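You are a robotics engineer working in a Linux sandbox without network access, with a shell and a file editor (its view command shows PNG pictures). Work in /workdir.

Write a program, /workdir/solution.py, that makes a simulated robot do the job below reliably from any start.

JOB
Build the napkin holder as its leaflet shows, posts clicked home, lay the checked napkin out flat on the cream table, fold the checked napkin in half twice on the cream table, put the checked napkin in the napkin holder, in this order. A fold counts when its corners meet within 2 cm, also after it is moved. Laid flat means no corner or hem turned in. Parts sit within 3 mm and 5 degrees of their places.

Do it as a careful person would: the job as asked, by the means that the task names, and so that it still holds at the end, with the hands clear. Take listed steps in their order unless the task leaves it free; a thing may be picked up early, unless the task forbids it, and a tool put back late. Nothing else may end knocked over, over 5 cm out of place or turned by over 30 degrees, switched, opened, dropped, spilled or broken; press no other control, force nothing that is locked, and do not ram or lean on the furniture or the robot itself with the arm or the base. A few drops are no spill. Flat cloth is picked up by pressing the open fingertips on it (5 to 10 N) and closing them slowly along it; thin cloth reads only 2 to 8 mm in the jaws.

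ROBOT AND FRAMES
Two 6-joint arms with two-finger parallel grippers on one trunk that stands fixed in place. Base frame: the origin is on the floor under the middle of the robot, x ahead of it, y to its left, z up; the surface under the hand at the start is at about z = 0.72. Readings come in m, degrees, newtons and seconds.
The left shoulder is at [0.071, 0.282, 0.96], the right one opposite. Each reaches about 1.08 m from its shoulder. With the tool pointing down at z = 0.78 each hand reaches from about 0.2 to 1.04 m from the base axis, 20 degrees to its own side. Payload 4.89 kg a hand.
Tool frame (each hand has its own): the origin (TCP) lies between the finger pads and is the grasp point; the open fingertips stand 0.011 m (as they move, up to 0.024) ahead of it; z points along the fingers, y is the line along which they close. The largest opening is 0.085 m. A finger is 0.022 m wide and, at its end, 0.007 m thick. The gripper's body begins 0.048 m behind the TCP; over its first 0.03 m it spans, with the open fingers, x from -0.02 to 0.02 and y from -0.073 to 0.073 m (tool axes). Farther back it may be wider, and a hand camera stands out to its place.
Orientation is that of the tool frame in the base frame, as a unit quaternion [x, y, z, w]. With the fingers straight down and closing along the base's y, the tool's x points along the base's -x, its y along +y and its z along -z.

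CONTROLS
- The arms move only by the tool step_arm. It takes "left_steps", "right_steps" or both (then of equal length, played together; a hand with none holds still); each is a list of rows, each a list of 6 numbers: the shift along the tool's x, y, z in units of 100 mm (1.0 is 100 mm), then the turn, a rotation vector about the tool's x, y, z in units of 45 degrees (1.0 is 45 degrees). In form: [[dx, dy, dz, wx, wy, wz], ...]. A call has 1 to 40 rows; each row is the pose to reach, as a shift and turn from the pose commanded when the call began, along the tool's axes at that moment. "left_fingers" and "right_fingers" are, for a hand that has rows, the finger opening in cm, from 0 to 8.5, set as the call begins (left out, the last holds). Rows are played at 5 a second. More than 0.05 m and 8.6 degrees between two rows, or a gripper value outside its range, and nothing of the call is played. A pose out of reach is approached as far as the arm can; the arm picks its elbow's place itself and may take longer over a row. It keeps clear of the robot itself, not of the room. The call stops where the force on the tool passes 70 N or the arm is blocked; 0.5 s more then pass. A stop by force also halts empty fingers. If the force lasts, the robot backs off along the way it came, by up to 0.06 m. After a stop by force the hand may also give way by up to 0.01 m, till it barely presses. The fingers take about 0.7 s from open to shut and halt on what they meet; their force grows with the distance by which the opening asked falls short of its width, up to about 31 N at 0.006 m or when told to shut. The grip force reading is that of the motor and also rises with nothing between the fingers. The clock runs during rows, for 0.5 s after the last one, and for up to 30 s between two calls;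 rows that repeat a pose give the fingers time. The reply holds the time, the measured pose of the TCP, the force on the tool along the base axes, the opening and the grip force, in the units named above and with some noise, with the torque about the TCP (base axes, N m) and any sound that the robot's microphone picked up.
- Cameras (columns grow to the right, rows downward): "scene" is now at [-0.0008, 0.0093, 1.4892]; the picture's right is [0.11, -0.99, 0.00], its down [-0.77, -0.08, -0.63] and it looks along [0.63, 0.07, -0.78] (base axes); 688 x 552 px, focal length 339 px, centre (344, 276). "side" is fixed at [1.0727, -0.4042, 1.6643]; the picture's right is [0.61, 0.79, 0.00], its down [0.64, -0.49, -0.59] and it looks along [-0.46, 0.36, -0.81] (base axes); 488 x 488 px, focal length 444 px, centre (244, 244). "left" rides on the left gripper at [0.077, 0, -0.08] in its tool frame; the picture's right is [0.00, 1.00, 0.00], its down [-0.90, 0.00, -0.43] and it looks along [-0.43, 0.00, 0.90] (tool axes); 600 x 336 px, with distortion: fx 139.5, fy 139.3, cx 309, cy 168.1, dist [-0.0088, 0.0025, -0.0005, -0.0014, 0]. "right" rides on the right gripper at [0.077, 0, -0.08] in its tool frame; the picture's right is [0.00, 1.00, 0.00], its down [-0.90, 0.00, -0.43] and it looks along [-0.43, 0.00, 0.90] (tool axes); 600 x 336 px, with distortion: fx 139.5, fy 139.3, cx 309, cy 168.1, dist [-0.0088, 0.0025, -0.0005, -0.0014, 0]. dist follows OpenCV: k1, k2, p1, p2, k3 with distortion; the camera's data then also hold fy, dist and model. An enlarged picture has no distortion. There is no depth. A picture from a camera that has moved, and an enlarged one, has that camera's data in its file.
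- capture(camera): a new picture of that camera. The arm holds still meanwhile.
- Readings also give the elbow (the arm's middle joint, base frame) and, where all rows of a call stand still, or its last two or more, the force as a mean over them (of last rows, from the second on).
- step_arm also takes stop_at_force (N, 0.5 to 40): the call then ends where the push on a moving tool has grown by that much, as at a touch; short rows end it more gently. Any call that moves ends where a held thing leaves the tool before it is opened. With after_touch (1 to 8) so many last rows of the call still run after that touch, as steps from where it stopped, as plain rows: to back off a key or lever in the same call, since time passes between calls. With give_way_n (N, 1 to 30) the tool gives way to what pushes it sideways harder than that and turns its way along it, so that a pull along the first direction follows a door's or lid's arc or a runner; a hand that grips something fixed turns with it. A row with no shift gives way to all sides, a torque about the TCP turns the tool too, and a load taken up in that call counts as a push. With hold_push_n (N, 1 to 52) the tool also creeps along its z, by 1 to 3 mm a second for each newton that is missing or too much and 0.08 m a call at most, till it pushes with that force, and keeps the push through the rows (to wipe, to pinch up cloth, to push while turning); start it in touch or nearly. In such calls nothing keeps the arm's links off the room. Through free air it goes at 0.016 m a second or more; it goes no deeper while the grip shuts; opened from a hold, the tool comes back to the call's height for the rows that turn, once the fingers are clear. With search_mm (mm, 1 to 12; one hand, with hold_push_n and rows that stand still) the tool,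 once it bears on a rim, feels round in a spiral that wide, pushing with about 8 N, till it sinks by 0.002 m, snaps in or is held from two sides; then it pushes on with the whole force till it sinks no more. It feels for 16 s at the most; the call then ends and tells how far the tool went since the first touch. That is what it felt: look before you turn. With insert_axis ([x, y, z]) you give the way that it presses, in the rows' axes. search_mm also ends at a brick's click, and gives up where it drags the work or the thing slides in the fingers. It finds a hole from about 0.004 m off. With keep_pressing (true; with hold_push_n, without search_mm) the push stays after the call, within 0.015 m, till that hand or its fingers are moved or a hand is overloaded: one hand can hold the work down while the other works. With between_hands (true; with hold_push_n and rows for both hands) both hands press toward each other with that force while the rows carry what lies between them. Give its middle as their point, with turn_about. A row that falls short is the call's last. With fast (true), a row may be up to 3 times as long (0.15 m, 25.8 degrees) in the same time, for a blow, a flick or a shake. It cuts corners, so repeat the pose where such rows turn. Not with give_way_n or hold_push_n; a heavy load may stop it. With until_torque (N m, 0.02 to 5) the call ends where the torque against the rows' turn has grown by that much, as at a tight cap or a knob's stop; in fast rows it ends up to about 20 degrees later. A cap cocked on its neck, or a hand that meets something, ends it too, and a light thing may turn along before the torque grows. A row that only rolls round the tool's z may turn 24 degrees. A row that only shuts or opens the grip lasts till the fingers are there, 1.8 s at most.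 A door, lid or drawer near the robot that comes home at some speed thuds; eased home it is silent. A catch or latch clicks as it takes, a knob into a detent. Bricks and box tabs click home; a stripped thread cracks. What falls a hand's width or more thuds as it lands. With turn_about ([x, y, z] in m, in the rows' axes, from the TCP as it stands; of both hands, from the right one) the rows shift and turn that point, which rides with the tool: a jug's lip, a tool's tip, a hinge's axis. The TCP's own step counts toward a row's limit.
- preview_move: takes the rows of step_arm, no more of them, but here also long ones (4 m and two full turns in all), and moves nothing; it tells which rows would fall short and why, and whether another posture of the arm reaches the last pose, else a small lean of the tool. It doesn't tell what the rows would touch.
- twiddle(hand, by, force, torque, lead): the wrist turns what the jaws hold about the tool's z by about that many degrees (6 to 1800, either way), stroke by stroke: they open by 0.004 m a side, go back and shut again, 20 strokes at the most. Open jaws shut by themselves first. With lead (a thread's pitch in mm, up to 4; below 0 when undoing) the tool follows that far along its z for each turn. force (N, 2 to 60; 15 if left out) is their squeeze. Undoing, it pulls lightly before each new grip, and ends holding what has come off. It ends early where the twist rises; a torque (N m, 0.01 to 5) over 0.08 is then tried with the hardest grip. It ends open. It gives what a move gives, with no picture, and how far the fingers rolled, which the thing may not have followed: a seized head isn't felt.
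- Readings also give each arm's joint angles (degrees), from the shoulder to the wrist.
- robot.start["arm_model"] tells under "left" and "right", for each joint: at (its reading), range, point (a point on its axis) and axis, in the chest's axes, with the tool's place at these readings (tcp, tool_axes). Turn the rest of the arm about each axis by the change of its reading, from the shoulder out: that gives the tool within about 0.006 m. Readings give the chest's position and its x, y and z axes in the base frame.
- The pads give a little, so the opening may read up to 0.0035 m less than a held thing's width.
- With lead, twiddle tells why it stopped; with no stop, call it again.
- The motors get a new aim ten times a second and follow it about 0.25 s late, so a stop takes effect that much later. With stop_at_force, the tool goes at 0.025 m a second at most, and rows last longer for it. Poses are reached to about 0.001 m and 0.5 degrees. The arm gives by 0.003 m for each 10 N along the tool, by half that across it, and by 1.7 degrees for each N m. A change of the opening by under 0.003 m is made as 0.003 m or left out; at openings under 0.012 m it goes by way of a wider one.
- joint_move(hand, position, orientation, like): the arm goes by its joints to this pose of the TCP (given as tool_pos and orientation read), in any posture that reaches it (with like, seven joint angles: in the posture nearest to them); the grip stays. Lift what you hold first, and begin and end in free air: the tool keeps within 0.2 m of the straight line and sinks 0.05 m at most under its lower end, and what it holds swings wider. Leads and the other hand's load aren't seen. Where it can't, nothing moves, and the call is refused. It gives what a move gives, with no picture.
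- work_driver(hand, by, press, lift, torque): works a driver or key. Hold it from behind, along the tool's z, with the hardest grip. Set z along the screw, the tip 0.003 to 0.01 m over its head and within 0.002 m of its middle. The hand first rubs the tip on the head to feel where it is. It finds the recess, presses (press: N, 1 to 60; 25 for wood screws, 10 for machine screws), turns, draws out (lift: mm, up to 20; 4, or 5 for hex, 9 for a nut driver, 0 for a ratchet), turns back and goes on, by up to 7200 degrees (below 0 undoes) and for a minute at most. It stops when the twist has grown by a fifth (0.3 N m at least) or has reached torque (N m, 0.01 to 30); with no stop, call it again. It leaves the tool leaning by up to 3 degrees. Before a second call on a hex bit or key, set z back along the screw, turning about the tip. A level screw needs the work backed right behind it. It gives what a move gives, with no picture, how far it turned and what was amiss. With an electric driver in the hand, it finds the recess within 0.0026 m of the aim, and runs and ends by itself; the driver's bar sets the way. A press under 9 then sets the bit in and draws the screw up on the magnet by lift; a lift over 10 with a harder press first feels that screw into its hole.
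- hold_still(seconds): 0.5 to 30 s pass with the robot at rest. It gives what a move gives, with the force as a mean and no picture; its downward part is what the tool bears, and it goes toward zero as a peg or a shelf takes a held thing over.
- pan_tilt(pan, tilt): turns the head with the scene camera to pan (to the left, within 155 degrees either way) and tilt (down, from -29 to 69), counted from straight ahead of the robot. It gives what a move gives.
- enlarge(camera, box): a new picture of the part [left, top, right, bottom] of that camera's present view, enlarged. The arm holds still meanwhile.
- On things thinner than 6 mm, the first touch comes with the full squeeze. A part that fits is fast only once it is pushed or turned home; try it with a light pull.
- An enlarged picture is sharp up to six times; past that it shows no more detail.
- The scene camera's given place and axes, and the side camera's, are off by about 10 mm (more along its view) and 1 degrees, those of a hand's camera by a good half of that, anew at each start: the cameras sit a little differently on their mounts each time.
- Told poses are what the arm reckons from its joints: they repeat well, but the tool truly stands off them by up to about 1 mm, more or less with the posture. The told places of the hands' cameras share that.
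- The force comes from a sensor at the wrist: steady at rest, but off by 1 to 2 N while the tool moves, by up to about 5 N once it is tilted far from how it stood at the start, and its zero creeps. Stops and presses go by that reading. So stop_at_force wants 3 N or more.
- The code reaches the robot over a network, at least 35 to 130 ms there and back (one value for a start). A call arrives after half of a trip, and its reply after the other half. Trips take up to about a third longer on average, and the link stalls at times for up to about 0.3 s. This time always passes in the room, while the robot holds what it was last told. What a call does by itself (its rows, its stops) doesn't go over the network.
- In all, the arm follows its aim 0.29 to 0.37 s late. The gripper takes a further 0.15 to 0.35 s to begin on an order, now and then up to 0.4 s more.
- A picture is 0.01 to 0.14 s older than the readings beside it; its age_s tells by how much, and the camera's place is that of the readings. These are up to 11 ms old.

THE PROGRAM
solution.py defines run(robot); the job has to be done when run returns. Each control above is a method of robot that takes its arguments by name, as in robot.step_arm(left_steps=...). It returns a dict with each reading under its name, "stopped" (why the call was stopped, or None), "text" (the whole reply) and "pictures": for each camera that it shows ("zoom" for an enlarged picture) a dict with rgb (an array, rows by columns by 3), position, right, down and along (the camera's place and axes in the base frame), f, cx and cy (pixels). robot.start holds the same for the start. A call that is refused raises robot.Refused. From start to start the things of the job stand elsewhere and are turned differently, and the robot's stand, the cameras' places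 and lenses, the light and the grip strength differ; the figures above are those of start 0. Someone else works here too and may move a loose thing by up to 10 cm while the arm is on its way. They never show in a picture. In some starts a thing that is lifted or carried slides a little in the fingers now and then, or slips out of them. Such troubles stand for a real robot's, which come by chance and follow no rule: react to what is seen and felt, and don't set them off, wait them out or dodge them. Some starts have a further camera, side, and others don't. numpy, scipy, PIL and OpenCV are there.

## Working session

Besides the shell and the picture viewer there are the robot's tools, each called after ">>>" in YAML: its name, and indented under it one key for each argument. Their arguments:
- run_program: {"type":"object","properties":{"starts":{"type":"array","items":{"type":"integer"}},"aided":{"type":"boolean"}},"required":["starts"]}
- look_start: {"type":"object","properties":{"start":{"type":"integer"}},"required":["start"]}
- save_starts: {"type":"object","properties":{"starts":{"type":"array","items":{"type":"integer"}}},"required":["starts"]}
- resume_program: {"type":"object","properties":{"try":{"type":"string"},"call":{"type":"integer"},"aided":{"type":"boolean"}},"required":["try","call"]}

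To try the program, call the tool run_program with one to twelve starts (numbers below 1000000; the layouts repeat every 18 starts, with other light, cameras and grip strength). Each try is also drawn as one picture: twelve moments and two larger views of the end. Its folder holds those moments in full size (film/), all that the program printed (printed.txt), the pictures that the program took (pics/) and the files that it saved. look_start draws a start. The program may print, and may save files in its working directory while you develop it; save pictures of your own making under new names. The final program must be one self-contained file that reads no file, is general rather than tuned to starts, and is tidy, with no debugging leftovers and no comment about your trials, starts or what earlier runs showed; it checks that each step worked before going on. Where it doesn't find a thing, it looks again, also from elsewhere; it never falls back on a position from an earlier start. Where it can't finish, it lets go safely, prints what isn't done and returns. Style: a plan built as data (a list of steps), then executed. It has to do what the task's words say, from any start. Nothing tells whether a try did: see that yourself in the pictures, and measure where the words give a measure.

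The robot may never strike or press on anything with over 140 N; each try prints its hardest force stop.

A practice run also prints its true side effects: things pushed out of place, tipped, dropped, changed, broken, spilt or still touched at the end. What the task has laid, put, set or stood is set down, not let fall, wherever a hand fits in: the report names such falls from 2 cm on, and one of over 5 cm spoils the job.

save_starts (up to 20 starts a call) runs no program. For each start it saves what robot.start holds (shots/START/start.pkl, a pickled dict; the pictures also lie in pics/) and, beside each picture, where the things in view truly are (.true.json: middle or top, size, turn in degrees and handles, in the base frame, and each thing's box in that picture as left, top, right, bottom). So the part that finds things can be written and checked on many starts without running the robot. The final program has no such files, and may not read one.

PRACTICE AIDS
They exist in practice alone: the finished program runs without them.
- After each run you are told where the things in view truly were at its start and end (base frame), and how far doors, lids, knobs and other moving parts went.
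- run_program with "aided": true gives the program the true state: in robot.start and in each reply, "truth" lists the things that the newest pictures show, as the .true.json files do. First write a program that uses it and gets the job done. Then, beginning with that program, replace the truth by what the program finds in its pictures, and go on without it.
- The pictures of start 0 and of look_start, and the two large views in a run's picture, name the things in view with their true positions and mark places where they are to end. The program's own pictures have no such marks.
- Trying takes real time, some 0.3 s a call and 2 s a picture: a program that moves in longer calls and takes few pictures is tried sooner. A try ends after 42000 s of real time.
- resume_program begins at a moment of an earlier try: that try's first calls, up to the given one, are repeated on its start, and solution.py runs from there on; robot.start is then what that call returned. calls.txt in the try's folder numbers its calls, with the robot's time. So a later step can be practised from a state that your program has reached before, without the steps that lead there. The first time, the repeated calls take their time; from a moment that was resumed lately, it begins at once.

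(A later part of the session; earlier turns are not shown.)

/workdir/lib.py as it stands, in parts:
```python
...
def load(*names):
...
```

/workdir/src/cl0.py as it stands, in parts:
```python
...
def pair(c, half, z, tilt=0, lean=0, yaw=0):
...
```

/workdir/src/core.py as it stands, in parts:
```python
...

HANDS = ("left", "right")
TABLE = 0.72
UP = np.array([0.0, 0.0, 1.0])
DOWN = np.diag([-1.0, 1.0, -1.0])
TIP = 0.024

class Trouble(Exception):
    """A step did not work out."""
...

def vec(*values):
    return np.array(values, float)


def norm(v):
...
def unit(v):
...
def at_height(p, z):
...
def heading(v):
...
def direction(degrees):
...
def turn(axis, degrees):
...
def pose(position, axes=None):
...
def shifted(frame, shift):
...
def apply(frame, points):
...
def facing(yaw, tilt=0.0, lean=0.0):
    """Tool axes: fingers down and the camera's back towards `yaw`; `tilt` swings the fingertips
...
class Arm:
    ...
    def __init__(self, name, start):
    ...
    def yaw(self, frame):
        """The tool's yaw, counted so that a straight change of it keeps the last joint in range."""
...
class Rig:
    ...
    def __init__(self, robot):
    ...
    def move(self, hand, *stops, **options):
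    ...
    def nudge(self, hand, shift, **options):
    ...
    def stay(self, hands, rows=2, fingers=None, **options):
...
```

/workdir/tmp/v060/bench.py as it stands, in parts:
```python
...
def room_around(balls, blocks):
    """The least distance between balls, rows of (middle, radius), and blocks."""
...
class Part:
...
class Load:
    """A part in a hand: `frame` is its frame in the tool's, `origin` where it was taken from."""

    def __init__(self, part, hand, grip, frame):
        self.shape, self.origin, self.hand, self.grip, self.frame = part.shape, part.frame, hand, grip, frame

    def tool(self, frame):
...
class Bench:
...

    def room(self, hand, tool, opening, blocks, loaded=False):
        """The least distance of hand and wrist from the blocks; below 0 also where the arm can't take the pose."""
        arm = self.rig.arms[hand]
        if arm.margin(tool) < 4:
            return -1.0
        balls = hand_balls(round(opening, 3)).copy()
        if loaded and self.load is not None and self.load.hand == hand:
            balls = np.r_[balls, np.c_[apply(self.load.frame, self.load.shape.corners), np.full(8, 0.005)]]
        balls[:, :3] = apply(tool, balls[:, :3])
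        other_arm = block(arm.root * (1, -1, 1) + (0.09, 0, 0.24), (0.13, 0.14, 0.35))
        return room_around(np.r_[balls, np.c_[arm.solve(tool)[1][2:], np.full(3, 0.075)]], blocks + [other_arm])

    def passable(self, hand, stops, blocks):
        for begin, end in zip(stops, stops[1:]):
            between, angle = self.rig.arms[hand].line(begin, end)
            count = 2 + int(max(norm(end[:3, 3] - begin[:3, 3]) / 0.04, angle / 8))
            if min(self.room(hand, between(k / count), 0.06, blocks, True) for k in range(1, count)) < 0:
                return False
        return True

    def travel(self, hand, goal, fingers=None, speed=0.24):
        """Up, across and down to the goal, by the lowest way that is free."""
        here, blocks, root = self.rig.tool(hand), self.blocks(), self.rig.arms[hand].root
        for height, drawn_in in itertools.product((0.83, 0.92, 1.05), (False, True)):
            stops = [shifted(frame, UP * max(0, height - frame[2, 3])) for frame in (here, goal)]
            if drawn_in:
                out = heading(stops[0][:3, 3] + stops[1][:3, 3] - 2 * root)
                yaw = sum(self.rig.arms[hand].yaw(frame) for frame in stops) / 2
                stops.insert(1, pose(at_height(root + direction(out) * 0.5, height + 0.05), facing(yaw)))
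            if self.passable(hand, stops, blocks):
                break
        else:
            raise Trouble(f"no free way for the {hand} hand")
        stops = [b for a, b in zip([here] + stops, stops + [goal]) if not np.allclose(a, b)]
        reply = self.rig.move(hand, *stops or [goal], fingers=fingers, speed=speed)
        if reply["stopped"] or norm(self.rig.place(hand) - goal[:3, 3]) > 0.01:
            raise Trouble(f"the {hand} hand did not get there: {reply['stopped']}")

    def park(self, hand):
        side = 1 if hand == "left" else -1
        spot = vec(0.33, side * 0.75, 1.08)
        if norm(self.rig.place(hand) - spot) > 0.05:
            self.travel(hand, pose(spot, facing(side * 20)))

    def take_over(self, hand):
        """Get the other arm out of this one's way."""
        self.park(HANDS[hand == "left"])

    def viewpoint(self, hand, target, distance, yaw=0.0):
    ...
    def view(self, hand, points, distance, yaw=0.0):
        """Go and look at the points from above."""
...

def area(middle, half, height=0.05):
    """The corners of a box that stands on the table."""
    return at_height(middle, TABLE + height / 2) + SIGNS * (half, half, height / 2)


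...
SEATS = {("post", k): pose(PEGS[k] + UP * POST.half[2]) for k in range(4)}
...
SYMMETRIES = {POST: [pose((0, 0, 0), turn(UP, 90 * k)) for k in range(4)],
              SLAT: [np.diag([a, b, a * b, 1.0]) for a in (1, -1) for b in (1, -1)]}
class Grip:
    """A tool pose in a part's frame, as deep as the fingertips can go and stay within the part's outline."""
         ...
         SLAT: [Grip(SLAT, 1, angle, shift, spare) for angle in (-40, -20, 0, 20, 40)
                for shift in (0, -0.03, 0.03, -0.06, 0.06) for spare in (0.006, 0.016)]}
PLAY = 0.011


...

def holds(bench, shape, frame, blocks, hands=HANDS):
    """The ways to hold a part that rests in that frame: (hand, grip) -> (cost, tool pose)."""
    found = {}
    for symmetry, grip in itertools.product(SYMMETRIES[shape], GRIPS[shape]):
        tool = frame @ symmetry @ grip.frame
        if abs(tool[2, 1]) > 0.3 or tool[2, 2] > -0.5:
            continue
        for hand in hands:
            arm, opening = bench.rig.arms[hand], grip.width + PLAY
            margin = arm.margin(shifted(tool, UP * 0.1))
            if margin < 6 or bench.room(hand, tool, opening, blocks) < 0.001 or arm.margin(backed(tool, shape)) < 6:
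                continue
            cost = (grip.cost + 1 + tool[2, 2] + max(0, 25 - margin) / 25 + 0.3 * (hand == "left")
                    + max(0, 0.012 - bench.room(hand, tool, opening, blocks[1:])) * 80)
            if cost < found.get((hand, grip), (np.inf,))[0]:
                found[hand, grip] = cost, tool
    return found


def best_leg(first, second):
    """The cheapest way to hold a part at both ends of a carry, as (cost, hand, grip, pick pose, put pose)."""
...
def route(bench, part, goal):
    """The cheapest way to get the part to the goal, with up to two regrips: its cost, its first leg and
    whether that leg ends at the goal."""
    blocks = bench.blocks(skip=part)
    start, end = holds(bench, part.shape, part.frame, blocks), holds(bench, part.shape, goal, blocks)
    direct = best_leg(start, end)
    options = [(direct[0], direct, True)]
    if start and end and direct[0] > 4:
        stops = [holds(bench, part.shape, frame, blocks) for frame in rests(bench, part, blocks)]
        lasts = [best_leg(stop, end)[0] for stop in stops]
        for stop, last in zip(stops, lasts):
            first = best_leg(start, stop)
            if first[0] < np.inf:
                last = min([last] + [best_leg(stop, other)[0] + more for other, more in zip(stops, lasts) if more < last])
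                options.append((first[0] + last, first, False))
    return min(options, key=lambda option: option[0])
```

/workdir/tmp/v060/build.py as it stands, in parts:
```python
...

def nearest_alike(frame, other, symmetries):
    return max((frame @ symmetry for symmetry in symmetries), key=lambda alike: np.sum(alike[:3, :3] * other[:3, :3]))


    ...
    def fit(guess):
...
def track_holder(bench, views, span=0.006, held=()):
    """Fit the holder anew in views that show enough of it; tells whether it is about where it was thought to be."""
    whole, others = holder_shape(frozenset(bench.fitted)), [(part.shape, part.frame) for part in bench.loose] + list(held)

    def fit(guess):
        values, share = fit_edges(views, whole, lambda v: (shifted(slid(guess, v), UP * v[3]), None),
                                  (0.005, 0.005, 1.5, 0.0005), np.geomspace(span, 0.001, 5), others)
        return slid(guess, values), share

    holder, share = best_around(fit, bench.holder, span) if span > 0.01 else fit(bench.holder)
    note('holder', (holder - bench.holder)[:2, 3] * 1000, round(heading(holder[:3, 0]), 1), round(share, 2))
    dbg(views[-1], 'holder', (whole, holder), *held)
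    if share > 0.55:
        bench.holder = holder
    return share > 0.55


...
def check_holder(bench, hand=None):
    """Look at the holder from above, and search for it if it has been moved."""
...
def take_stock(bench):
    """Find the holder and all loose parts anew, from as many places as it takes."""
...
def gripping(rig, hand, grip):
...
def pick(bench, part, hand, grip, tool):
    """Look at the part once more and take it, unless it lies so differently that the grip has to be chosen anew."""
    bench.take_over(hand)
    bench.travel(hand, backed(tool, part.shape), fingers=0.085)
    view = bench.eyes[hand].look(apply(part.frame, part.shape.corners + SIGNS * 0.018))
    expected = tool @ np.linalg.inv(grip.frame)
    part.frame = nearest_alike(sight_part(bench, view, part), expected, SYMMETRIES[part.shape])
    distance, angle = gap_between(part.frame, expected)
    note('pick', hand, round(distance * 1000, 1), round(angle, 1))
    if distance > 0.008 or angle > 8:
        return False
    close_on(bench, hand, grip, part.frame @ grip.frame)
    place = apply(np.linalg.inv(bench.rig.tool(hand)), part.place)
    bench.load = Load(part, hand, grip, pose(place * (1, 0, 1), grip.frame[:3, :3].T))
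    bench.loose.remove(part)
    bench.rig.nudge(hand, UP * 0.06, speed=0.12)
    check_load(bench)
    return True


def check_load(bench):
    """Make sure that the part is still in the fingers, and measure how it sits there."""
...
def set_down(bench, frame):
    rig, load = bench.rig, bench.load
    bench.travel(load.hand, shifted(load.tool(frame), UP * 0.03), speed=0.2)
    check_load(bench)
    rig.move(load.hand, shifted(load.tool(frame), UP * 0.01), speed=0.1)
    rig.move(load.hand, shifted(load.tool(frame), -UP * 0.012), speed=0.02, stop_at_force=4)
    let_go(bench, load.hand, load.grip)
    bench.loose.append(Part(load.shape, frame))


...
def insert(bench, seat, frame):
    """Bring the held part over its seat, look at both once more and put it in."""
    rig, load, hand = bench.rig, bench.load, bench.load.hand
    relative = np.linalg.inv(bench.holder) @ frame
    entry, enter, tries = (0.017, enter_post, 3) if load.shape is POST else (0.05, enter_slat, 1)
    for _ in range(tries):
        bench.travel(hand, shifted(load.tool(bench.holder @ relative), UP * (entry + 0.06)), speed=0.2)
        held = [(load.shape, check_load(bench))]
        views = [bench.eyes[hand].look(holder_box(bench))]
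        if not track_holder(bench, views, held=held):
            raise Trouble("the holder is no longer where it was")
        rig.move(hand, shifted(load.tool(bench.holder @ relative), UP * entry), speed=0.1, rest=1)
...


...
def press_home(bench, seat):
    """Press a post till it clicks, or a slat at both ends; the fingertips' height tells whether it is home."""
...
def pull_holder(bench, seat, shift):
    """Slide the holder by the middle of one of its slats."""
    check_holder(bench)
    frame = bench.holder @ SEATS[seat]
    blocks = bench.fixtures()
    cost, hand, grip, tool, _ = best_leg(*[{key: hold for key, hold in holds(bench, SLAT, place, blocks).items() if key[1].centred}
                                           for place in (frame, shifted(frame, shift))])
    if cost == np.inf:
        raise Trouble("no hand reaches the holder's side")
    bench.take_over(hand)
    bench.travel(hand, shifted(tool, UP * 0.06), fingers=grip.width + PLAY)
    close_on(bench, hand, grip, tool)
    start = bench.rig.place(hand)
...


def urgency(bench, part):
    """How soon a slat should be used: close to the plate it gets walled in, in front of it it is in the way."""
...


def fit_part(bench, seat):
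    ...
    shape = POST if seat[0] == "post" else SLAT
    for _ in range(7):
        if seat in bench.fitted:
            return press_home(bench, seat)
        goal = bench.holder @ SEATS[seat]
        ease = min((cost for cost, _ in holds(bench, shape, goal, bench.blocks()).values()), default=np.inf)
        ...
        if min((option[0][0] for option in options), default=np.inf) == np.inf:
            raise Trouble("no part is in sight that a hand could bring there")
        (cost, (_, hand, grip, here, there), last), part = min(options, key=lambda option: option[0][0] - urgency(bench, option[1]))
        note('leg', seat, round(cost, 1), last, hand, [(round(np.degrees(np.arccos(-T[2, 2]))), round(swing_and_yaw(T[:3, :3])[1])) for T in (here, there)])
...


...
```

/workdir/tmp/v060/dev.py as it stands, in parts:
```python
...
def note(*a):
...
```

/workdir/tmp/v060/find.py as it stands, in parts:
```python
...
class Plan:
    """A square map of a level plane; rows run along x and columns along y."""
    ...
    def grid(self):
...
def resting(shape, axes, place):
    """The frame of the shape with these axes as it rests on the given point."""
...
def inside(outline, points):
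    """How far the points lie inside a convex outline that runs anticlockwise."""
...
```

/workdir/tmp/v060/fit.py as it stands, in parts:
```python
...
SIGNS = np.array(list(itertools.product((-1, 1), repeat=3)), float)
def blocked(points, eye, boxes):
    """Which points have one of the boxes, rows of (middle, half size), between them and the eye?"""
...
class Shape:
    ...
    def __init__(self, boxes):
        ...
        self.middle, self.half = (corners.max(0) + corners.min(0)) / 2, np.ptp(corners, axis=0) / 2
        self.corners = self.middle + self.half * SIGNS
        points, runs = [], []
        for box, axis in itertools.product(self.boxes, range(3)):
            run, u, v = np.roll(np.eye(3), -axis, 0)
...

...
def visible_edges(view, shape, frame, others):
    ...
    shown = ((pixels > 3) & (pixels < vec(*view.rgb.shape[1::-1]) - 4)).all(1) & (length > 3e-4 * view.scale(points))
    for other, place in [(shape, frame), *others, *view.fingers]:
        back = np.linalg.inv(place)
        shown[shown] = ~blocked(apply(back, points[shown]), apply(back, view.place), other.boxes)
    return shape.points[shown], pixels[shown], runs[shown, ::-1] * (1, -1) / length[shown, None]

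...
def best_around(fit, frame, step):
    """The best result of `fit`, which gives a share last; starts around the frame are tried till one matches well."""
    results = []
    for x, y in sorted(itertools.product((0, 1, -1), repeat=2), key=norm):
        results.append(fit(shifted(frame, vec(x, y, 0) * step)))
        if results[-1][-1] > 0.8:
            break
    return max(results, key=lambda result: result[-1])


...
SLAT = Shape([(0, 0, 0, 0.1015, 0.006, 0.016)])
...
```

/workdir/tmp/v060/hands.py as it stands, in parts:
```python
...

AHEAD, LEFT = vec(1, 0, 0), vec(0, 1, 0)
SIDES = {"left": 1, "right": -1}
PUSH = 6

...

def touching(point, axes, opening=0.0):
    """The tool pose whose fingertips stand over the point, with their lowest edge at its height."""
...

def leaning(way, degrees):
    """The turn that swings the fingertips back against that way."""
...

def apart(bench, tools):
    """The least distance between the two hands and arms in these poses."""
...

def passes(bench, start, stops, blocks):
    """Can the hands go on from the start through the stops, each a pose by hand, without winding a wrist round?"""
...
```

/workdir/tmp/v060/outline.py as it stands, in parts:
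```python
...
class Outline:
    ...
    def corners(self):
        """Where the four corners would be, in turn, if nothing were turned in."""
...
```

```bash
cd /workdir && python3 - <<'E'
def sub(p, old, new, n=1):
    s=open(p).read(); assert s.count(old)>=1, (p, old); open(p,'w').write(s.replace(old,new))
B='/workdir/src/bench.py'; U='/workdir/src/build.py'; F='/workdir/src/fit.py'; H='/workdir/src/hands.py'; C='/workdir/src/core.py'
sub(C,'''HANDS = ("left", "right")
TABLE = 0.72
UP = np.array([0.0, 0.0, 1.0])
''','''HANDS = ("left", "right")
SIDES = {"left": 1, "right": -1}
TABLE = 0.72
AHEAD, LEFT, UP = np.eye(3)
''')
sub(H,'''AHEAD, LEFT = vec(1, 0, 0), vec(0, 1, 0)
SIDES = {"left": 1, "right": -1}
''','')
sub(F,'''        self.corners = self.middle + self.half * SIGNS
''','''        self.corners = self.middle + self.half * SIGNS
        self.hull = np.linspace(self.corners[:4], self.corners[4:], 2 + int(self.half[0] / 0.01)).reshape(-1, 3)
''')
sub(F,'''    """The best result of `fit`, which gives a share last; starts around the frame are tried till one matches well."""
    results = []
    for x, y in sorted(itertools.product((0, 1, -1), repeat=2), key=norm):
        results.append(fit(shifted(frame, vec(x, y, 0) * step)))
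        if results[-1][-1] > 0.8:
            break
    return max(results, key=lambda result: result[-1])
''','''    """The best result of `fit`, which ends with a frame and a share; starts around the frame are tried till one
    matches well."""
    results = []
    for x, y in sorted(itertools.product((0, 1, -1), repeat=2), key=norm):
        results.append(fit(shifted(frame, vec(x, y, 0) * step)))
        if results[-1][-1] > 0.8:
            break
    return max(results, key=lambda result: result[-1] - 0.05 * norm((result[-2] - frame)[:2, 3]) / step)
''')
sub(B,'''    def __init__(self, part, hand, grip, frame):
        self.shape, self.origin, self.hand, self.grip, self.frame = part.shape, part.frame, hand, grip, frame
''','''    def __init__(self, part, hand, grip, place):
        self.shape, self.origin, self.hand, self.grip = part.shape, part.frame, hand, grip
        self.frame = pose(place * (1, 0, 1), grip.frame[:3, :3].T)
''')
sub(B,'''        if loaded and self.load is not None and self.load.hand == hand:
            balls = np.r_[balls, np.c_[apply(self.load.frame, self.load.shape.corners), np.full(8, 0.005)]]
''','''        if loaded and self.carries(hand):
            balls = np.r_[balls, np.insert(apply(self.load.frame, self.load.shape.hull), 3, 0.009, axis=1)]
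''')
sub(B,'''    def room(self, hand, tool, opening, blocks, loaded=False):''','''    def carries(self, hand):
        return self.load is not None and self.load.hand == hand

    def room(self, hand, tool, opening, blocks, loaded=False):''')
sub(B,"norm(end[:3, 3] - begin[:3, 3]) / 0.04, angle / 8))","norm(end[:3, 3] - begin[:3, 3]) / 0.025, angle / 8))")
s=open(B).read(); a=s.index('    def travel(self'); b=s.index('        stops = [b for a, b in zip([here] + stops')
s=s[:a]+'''    def ways(self, hand, here, goal):
        """The stops between two poses, by ever higher ways; a part is carried low where it can be."""
        arm = self.rig.arms[hand]
        if self.carries(hand):
            yield [here, shifted(goal, UP * (here - goal)[2, 3])]
            yield [here, goal]
        for height in (0.83, 0.92, 1.05):
            first, last = (shifted(frame, UP * max(0, height - frame[2, 3])) for frame in (here, goal))
            yield [first, last]
            out = direction(heading((first + last)[:3, 3] - 2 * arm.root))
            yield [first, pose(at_height(arm.root + out * 0.5, height + 0.05), facing((arm.yaw(first) + arm.yaw(last)) / 2)), last]

    def travel(self, hand, goal, fingers=None, speed=0.24):
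        """Up, across and down to the goal, by the lowest way that is free."""
        here, blocks = self.rig.tool(hand), self.blocks()
        stops = next((stops for stops in self.ways(hand, here, goal) if self.passable(hand, stops, blocks)), None)
        if stops is None:
            raise Trouble(f"no free way for the {hand} hand")
'''+s[b:]
open(B,'w').write(s)
sub(B,'''        side = 1 if hand == "left" else -1
        spot = vec(0.33, side * 0.75, 1.08)
        if norm(self.rig.place(hand) - spot) > 0.05:
            self.travel(hand, pose(spot, facing(side * 20)))
''','''        spot = vec(0.33, SIDES[hand] * 0.75, 1.08)
        if norm(self.rig.place(hand) - spot) > 0.05:
            self.travel(hand, pose(spot, facing(SIDES[hand] * 20)))
''')
sub(B,'''        self.park(HANDS[hand == "left"])
''','''        self.park(other(hand))
''')
sub(C,'''def vec(*values):''','''def other(hand):
    return HANDS[hand == "left"]


def vec(*values):''')
sub(B,'''                for shift in (0, -0.03, 0.03, -0.06, 0.06) for spare in (0.006, 0.016)]}
''','''                for shift in (0, -0.03, 0.03, -0.06, 0.06) for spare in (0.006, 0.016)]
         + [Grip(SLAT, 2, angle, shift) for angle in (-20, 0, 20) for shift in (0, -0.03, 0.03, -0.06, 0.06)]}
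''')
sub(B,'''def holds(bench, shape, frame, blocks, hands=HANDS):
    """The ways to hold a part that rests in that frame: (hand, grip) -> (cost, tool pose)."""''','''def holds(bench, shape, frame, blocks, hands=HANDS, slant=0.3):
    """The ways to hold a part in that frame, closing about level: (hand, grip) -> (cost, tool pose)."""''')
sub(B,"if abs(tool[2, 1]) > 0.3 or","if abs(tool[2, 1]) > slant or")
sub(B,'''                last = min([last] + [best_leg(stop, other)[0] + more for other, more in zip(stops, lasts) if more < last])''','''                last = min([last] + [best_leg(stop, later)[0] + more for later, more in zip(stops, lasts) if more < last])''')
sub(F,'''    for other, place in [(shape, frame), *others, *view.fingers]:
        back = np.linalg.inv(place)
        shown[shown] = ~blocked(apply(back, points[shown]), apply(back, view.place), other.boxes)''','''    for thing, place in [(shape, frame), *others, *view.fingers]:
        back = np.linalg.inv(place)
        shown[shown] = ~blocked(apply(back, points[shown]), apply(back, view.place), thing.boxes)''')
sub(U,'''def nearest_alike(frame, other, symmetries):
    return max((frame @ symmetry for symmetry in symmetries), key=lambda alike: np.sum(alike[:3, :3] * other[:3, :3]))''','''def nearest_alike(frame, model, symmetries):
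    return max((frame @ symmetry for symmetry in symmetries), key=lambda alike: np.sum(alike[:3, :3] * model[:3, :3]))''')
sub(U,"best_around(fit, bench.holder, span) if span > 0.01 else fit(bench.holder)","best_around(fit, bench.holder, span)")
sub(U,'''    place = apply(np.linalg.inv(bench.rig.tool(hand)), part.place)
    bench.load = Load(part, hand, grip, pose(place * (1, 0, 1), grip.frame[:3, :3].T))
    bench.loose.remove(part)
    bench.rig.nudge(hand, UP * 0.06, speed=0.12)
''','''    bench.load = Load(part, hand, grip, apply(np.linalg.inv(bench.rig.tool(hand)), part.place))
    bench.loose.remove(part)
    bench.rig.nudge(hand, UP * 0.048, speed=0.1)
''')
sub(U,"UP * 0.03), speed=0.2)","UP * 0.03), speed=0.14)")
sub(U,"UP * (entry + 0.06)), speed=0.2)","UP * (entry + 0.06)), speed=0.14)")
# move the arm-to-arm distance next to the other collision helpers
s=open(H).read(); a=s.index('def apart('); b=s.index('def passes('); ap=s[a:b]; s=s[:a]+s[b:]
a=s.index('def touching('); b=s.index('def leaning('); to=s[a:b]; s=s[:a]+s[b:]; open(H,'w').write(s)
sub(B,'def area(middle',ap+to+'def area(middle')
sub(U,'''def urgency(''','''def free_space(bench, shape, frame, blocks):
    """How far a part in that frame stays from the blocks and from the table's edge."""
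    points = apply(frame, shape.hull)
    return room_around(np.insert(points, 3, 0, axis=1), blocks[1:]), inside(bench.table, points).min()


def shoves(bench, part):
    """The pushes, shortest first, that leave the part where a hand can take it, as (hand, tool pose, shift)."""
    shape, blocks = part.shape, bench.blocks(skip=part)
    room, edge = free_space(bench, shape, part.frame, blocks)
    for distance, angle in itertools.product((0.03, 0.06, 0.09, 0.12, 0.15), (0, 180, 8, -8, 172, -172) if shape is SLAT else range(0, 360, 20)):
        way = direction(heading(part.frame[:3, 0]) + angle)
        track = np.array([free_space(bench, shape, shifted(part.frame, way * s), blocks) for s in np.arange(0.015, distance + 0.01, 0.015)])
        if ((track.min(0) > (min(room, 0) - 0.003, min(edge, 0.02) - 0.01)).all()
                and holds(bench, shape, shifted(part.frame, way * distance), blocks)):
            rear = part.frame[:3, :3] @ (shape.half * np.sign(-way @ part.frame[:3, :3]) * ((1, 0, 0) if shape is SLAT else 1))
            behind = at_height(part.place + (rear if shape is SLAT else way * (rear @ way)) - way * 0.022, TABLE + 0.005)
            for hand, side, tilt in itertools.product(HANDS[::-1], (90, -90), (0, 20, -20)):
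                tool = touching(behind, facing(heading(way) + side, tilt))
                if all(bench.room(hand, shifted(tool, shift), 0, blocks) > 0
                       for shift in [UP * 0.08, *np.outer(np.arange(0, distance + 0.03, 0.015), way)]):
                    yield hand, tool, way * distance


def shove(bench, parts):
    """Push one of the parts, which lie too close to other things for a grip, into the open."""
    for part in parts:
        for hand, tool, shift in shoves(bench, part):
            note('shove', hand, part.place, shift)
            bench.take_over(hand)
            bench.travel(hand, shifted(tool, UP * 0.08), fingers=0)
            if not bench.rig.move(hand, tool, speed=0.025, stop_at_force=6)["stopped"]:
                bench.rig.nudge(hand, shift + unit(shift) * 0.015, speed=0.025, stop_at_force=8)
                bench.rig.nudge(hand, -unit(shift) * 0.01)
            bench.rig.nudge(hand, UP * 0.08, speed=0.12)
            return take_stock(bench)
    raise Trouble("no part is in sight that a hand could bring there")


def edge_rests(bench, blocks):
    """Free frames near the holder in which a slat could stand on its edge, the nearest first."""
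    holder = bench.holder[:3, 3]
    places = sorted(Plan(holder + LEFT * 0.2, 0.56, 0.03).grid().reshape(-1, 3), key=lambda place: norm(place - holder))
    frames = (resting(SLAT, turn(UP, yaw), place) for place in places if inside(bench.table, place) > 0.04 for yaw in (0, 90))
    return (frame for frame in frames if min(free_space(bench, SLAT, frame, blocks)) > 0.035)


def hand_overs(bench, part):
    """The ways to take a slat that lies flat by its edges, roll it half way and pass it to the other hand, which takes it
    by its faces, as (the giver's hand and grip, its pick pose and meeting pose, the taker's grip and pose, a rest)."""
    blocks = bench.blocks(skip=part)
    start = holds(bench, SLAT, part.frame, blocks)
    places = [place for place in Plan(vec(0.6, 0, 0), 0.31, 0.1).grid().reshape(-1, 3) if inside(bench.table, place) > 0.12]
    for giver in dict.fromkeys(hand for hand, _ in sorted(start, key=lambda key: start[key][0])):
        taker = other(giver)
        stops = ((frame, holds(bench, SLAT, frame, blocks, [taker])) for frame in edge_rests(bench, blocks))
        rest, end = next(((frame, end) for frame, end in stops if len(end) > 9), (None, {}))
        for height, place in sorted(itertools.product((0.08, 0.15), places), key=lambda spot: 2 * spot[0] + norm(spot[1][:2] - (0.55, 0))):
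            frame = pose(place + UP * height, turn(AHEAD, 45 * SIDES[giver]))
            if not end or free_space(bench, SLAT, frame, blocks)[0] < 0.03:
                continue
            gives, takes = ([(cost + known[key][0], key, tool) for key, (cost, tool) in holds(bench, SLAT, frame, blocks, [hand], 0.75).items()
                             if key in known] for hand, known in ((giver, start), (taker, end)))
            for (_, key, given), (_, (_, grip), taken) in sorted(itertools.product(gives, takes), key=lambda pair: pair[0][0] + pair[1][0]):
                waiting = taken @ pose(-UP * 0.13)
                if (bench.room(taker, waiting, 0.05, blocks) > 0 and bench.room(giver, given @ pose(-UP * 0.13), 0.05, blocks) > 0
                        and min(apart(bench, {giver: given, taker: tool}) for tool in (taken, waiting)) > 0.012):
                    yield key, start[key][1], given, grip, taken, rest


def stand_up(bench, parts):
    """Set one of the slats that have fallen flat on its edge again."""
    rig = bench.rig
    plan = next(((part, *way) for part in parts for way in hand_overs(bench, part)), None)
    if plan is None:
        return shove(bench, parts)
    part, (giver, flat_grip), here, given, grip, taken, rest = plan
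    taker = other(giver)
    note('hand over', giver, part.place, given[:3, 3], taken[:3, 3], rest[:3, 3])
    if not pick(bench, part, giver, flat_grip, here):
        return
    bench.travel(giver, given, speed=0.14)
    place = check_load(bench)[:3, 3]
    bench.travel(taker, taken @ pose(-UP * 0.13), fingers=0.05)
    if not rig.move(taker, taken, speed=0.025, stop_at_force=6)["stopped"]:
        rig.stay(taker, 3, fingers=0)
    passed = gripping(rig, taker, grip)
    if passed:
        bench.load = Load(Part(SLAT, rest), taker, grip, apply(np.linalg.inv(rig.tool(taker)), place))
    free = other(bench.load.hand)
    rig.stay(free, 3, fingers=0.05)
    rig.move(free, rig.tool(free) @ pose(-UP * 0.13), speed=0.12)
    bench.park(free)
    if not passed:
        raise Trouble("the other hand did not get hold of the slat")
    set_down(bench, nearest_alike(rest, holds(bench, SLAT, rest, bench.blocks(), [taker])[taker, grip][1] @ bench.load.frame, SYMMETRIES[SLAT]))


def urgency(''')
s=open(U).read(); a=s.index('    for _ in range(7):\n        if seat in bench.fitted'); b=s.index('        goal = bench.holder @ SEATS[seat]')
s=s[:a]+'''    check_holder(bench)
    for _ in range(12):
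        if seat in bench.fitted:
            return press_home(bench, seat)
        fallen = [part for part in bench.loose if part.shape is shape is SLAT and abs(part.frame[2, 1]) > 0.7]
        if fallen:
            stand_up(bench, fallen)
            continue
'''+s[b:]
s=s.replace('''            raise Trouble("no part is in sight that a hand could bring there")
        (cost,''','''            shove(bench, [part for _, part in options])
            continue
        (cost,''')
open(U,'w').write(s)
E
grep -n "other" src/*.py | grep -v "^src/\(e[0-9]\|cl\|d1\|m[12]\|page\|face\|dev0\|rs\)" | grep -v '"""\|#' | cut -c1-170
```

```text
src/bench.py:101:        other_arm = block(arm.root * (1, -1, 1) + (0.09, 0, 0.24), (0.13, 0.14, 0.35))
src/bench.py:102:        return room_around(np.r_[balls, np.c_[arm.solve(tool)[1][2:], np.full(3, 0.075)]], blocks + [other_arm])
src/bench.py:142:        self.park(other(hand))
src/build.py:69:    whole, others = holder_shape(frozenset(bench.fitted)), [(part.shape, part.frame) for part in bench.loose] + list(held)
src/build.py:73:                                  (0.005, 0.005, 1.5, 0.0005), np.geomspace(span, 0.001, 5), others)
src/build.py:140:    shape, others = part.shape, bench.things(skip=part)
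src/build.py:141:    found = find_parts(view, shape, bench.supports(part.place, 0.03, 0.002), 1, others)
src/build.py:142:    found += [fit_flat([view], shape, guess, others=others) for guess in (part.frame, part.frame @ END_FOR_END)]
src/build.py:421:        taker = other(giver)
src/build.py:444:    taker = other(giver)
src/build.py:456:    free = other(bench.load.hand)
src/build.py:461:        raise Trouble("the other hand did not get hold of the slat")
src/core.py:25:def other(hand):
src/find.py:133:def find_parts(view, shape, places, count, others=()):
src/find.py:141:    for thing, frame in others:
src/find.py:150:                fitted, share = fit_flat([view], shape, guess, others=others)
src/fit.py:58:def visible_edges(view, shape, frame, others):
src/fit.py:65:    for thing, place in [(shape, frame), *others, *view.fingers]:
src/fit.py:71:def fit_edges(views, shape, arrange, leeway, spans, others=()):
src/fit.py:90:            points, pixels, normals = visible_edges(view, shape, frame, others)
src/fit.py:119:def fit_flat(views, shape, frame, spans=(0.005, 0.003, 0.002, 0.001), others=()):
src/fit.py:120:    values, share = fit_edges(views, shape, lambda v: (slid(frame, v), None), (0.01, 0.01, 10), spans, others)
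src/flat.py:45:    for end, other in (ends, ends[::-1]):
src/flat.py:50:                                  front * np.sign(front @ (end.place - other.place)), apex)
src/flat.py:230:        worst = max((gap for gap in gaps[4:] if all(norm(gap[1] - other[1]) > 0.1 for other in chosen)), key=lambda gap: gap[0])
```

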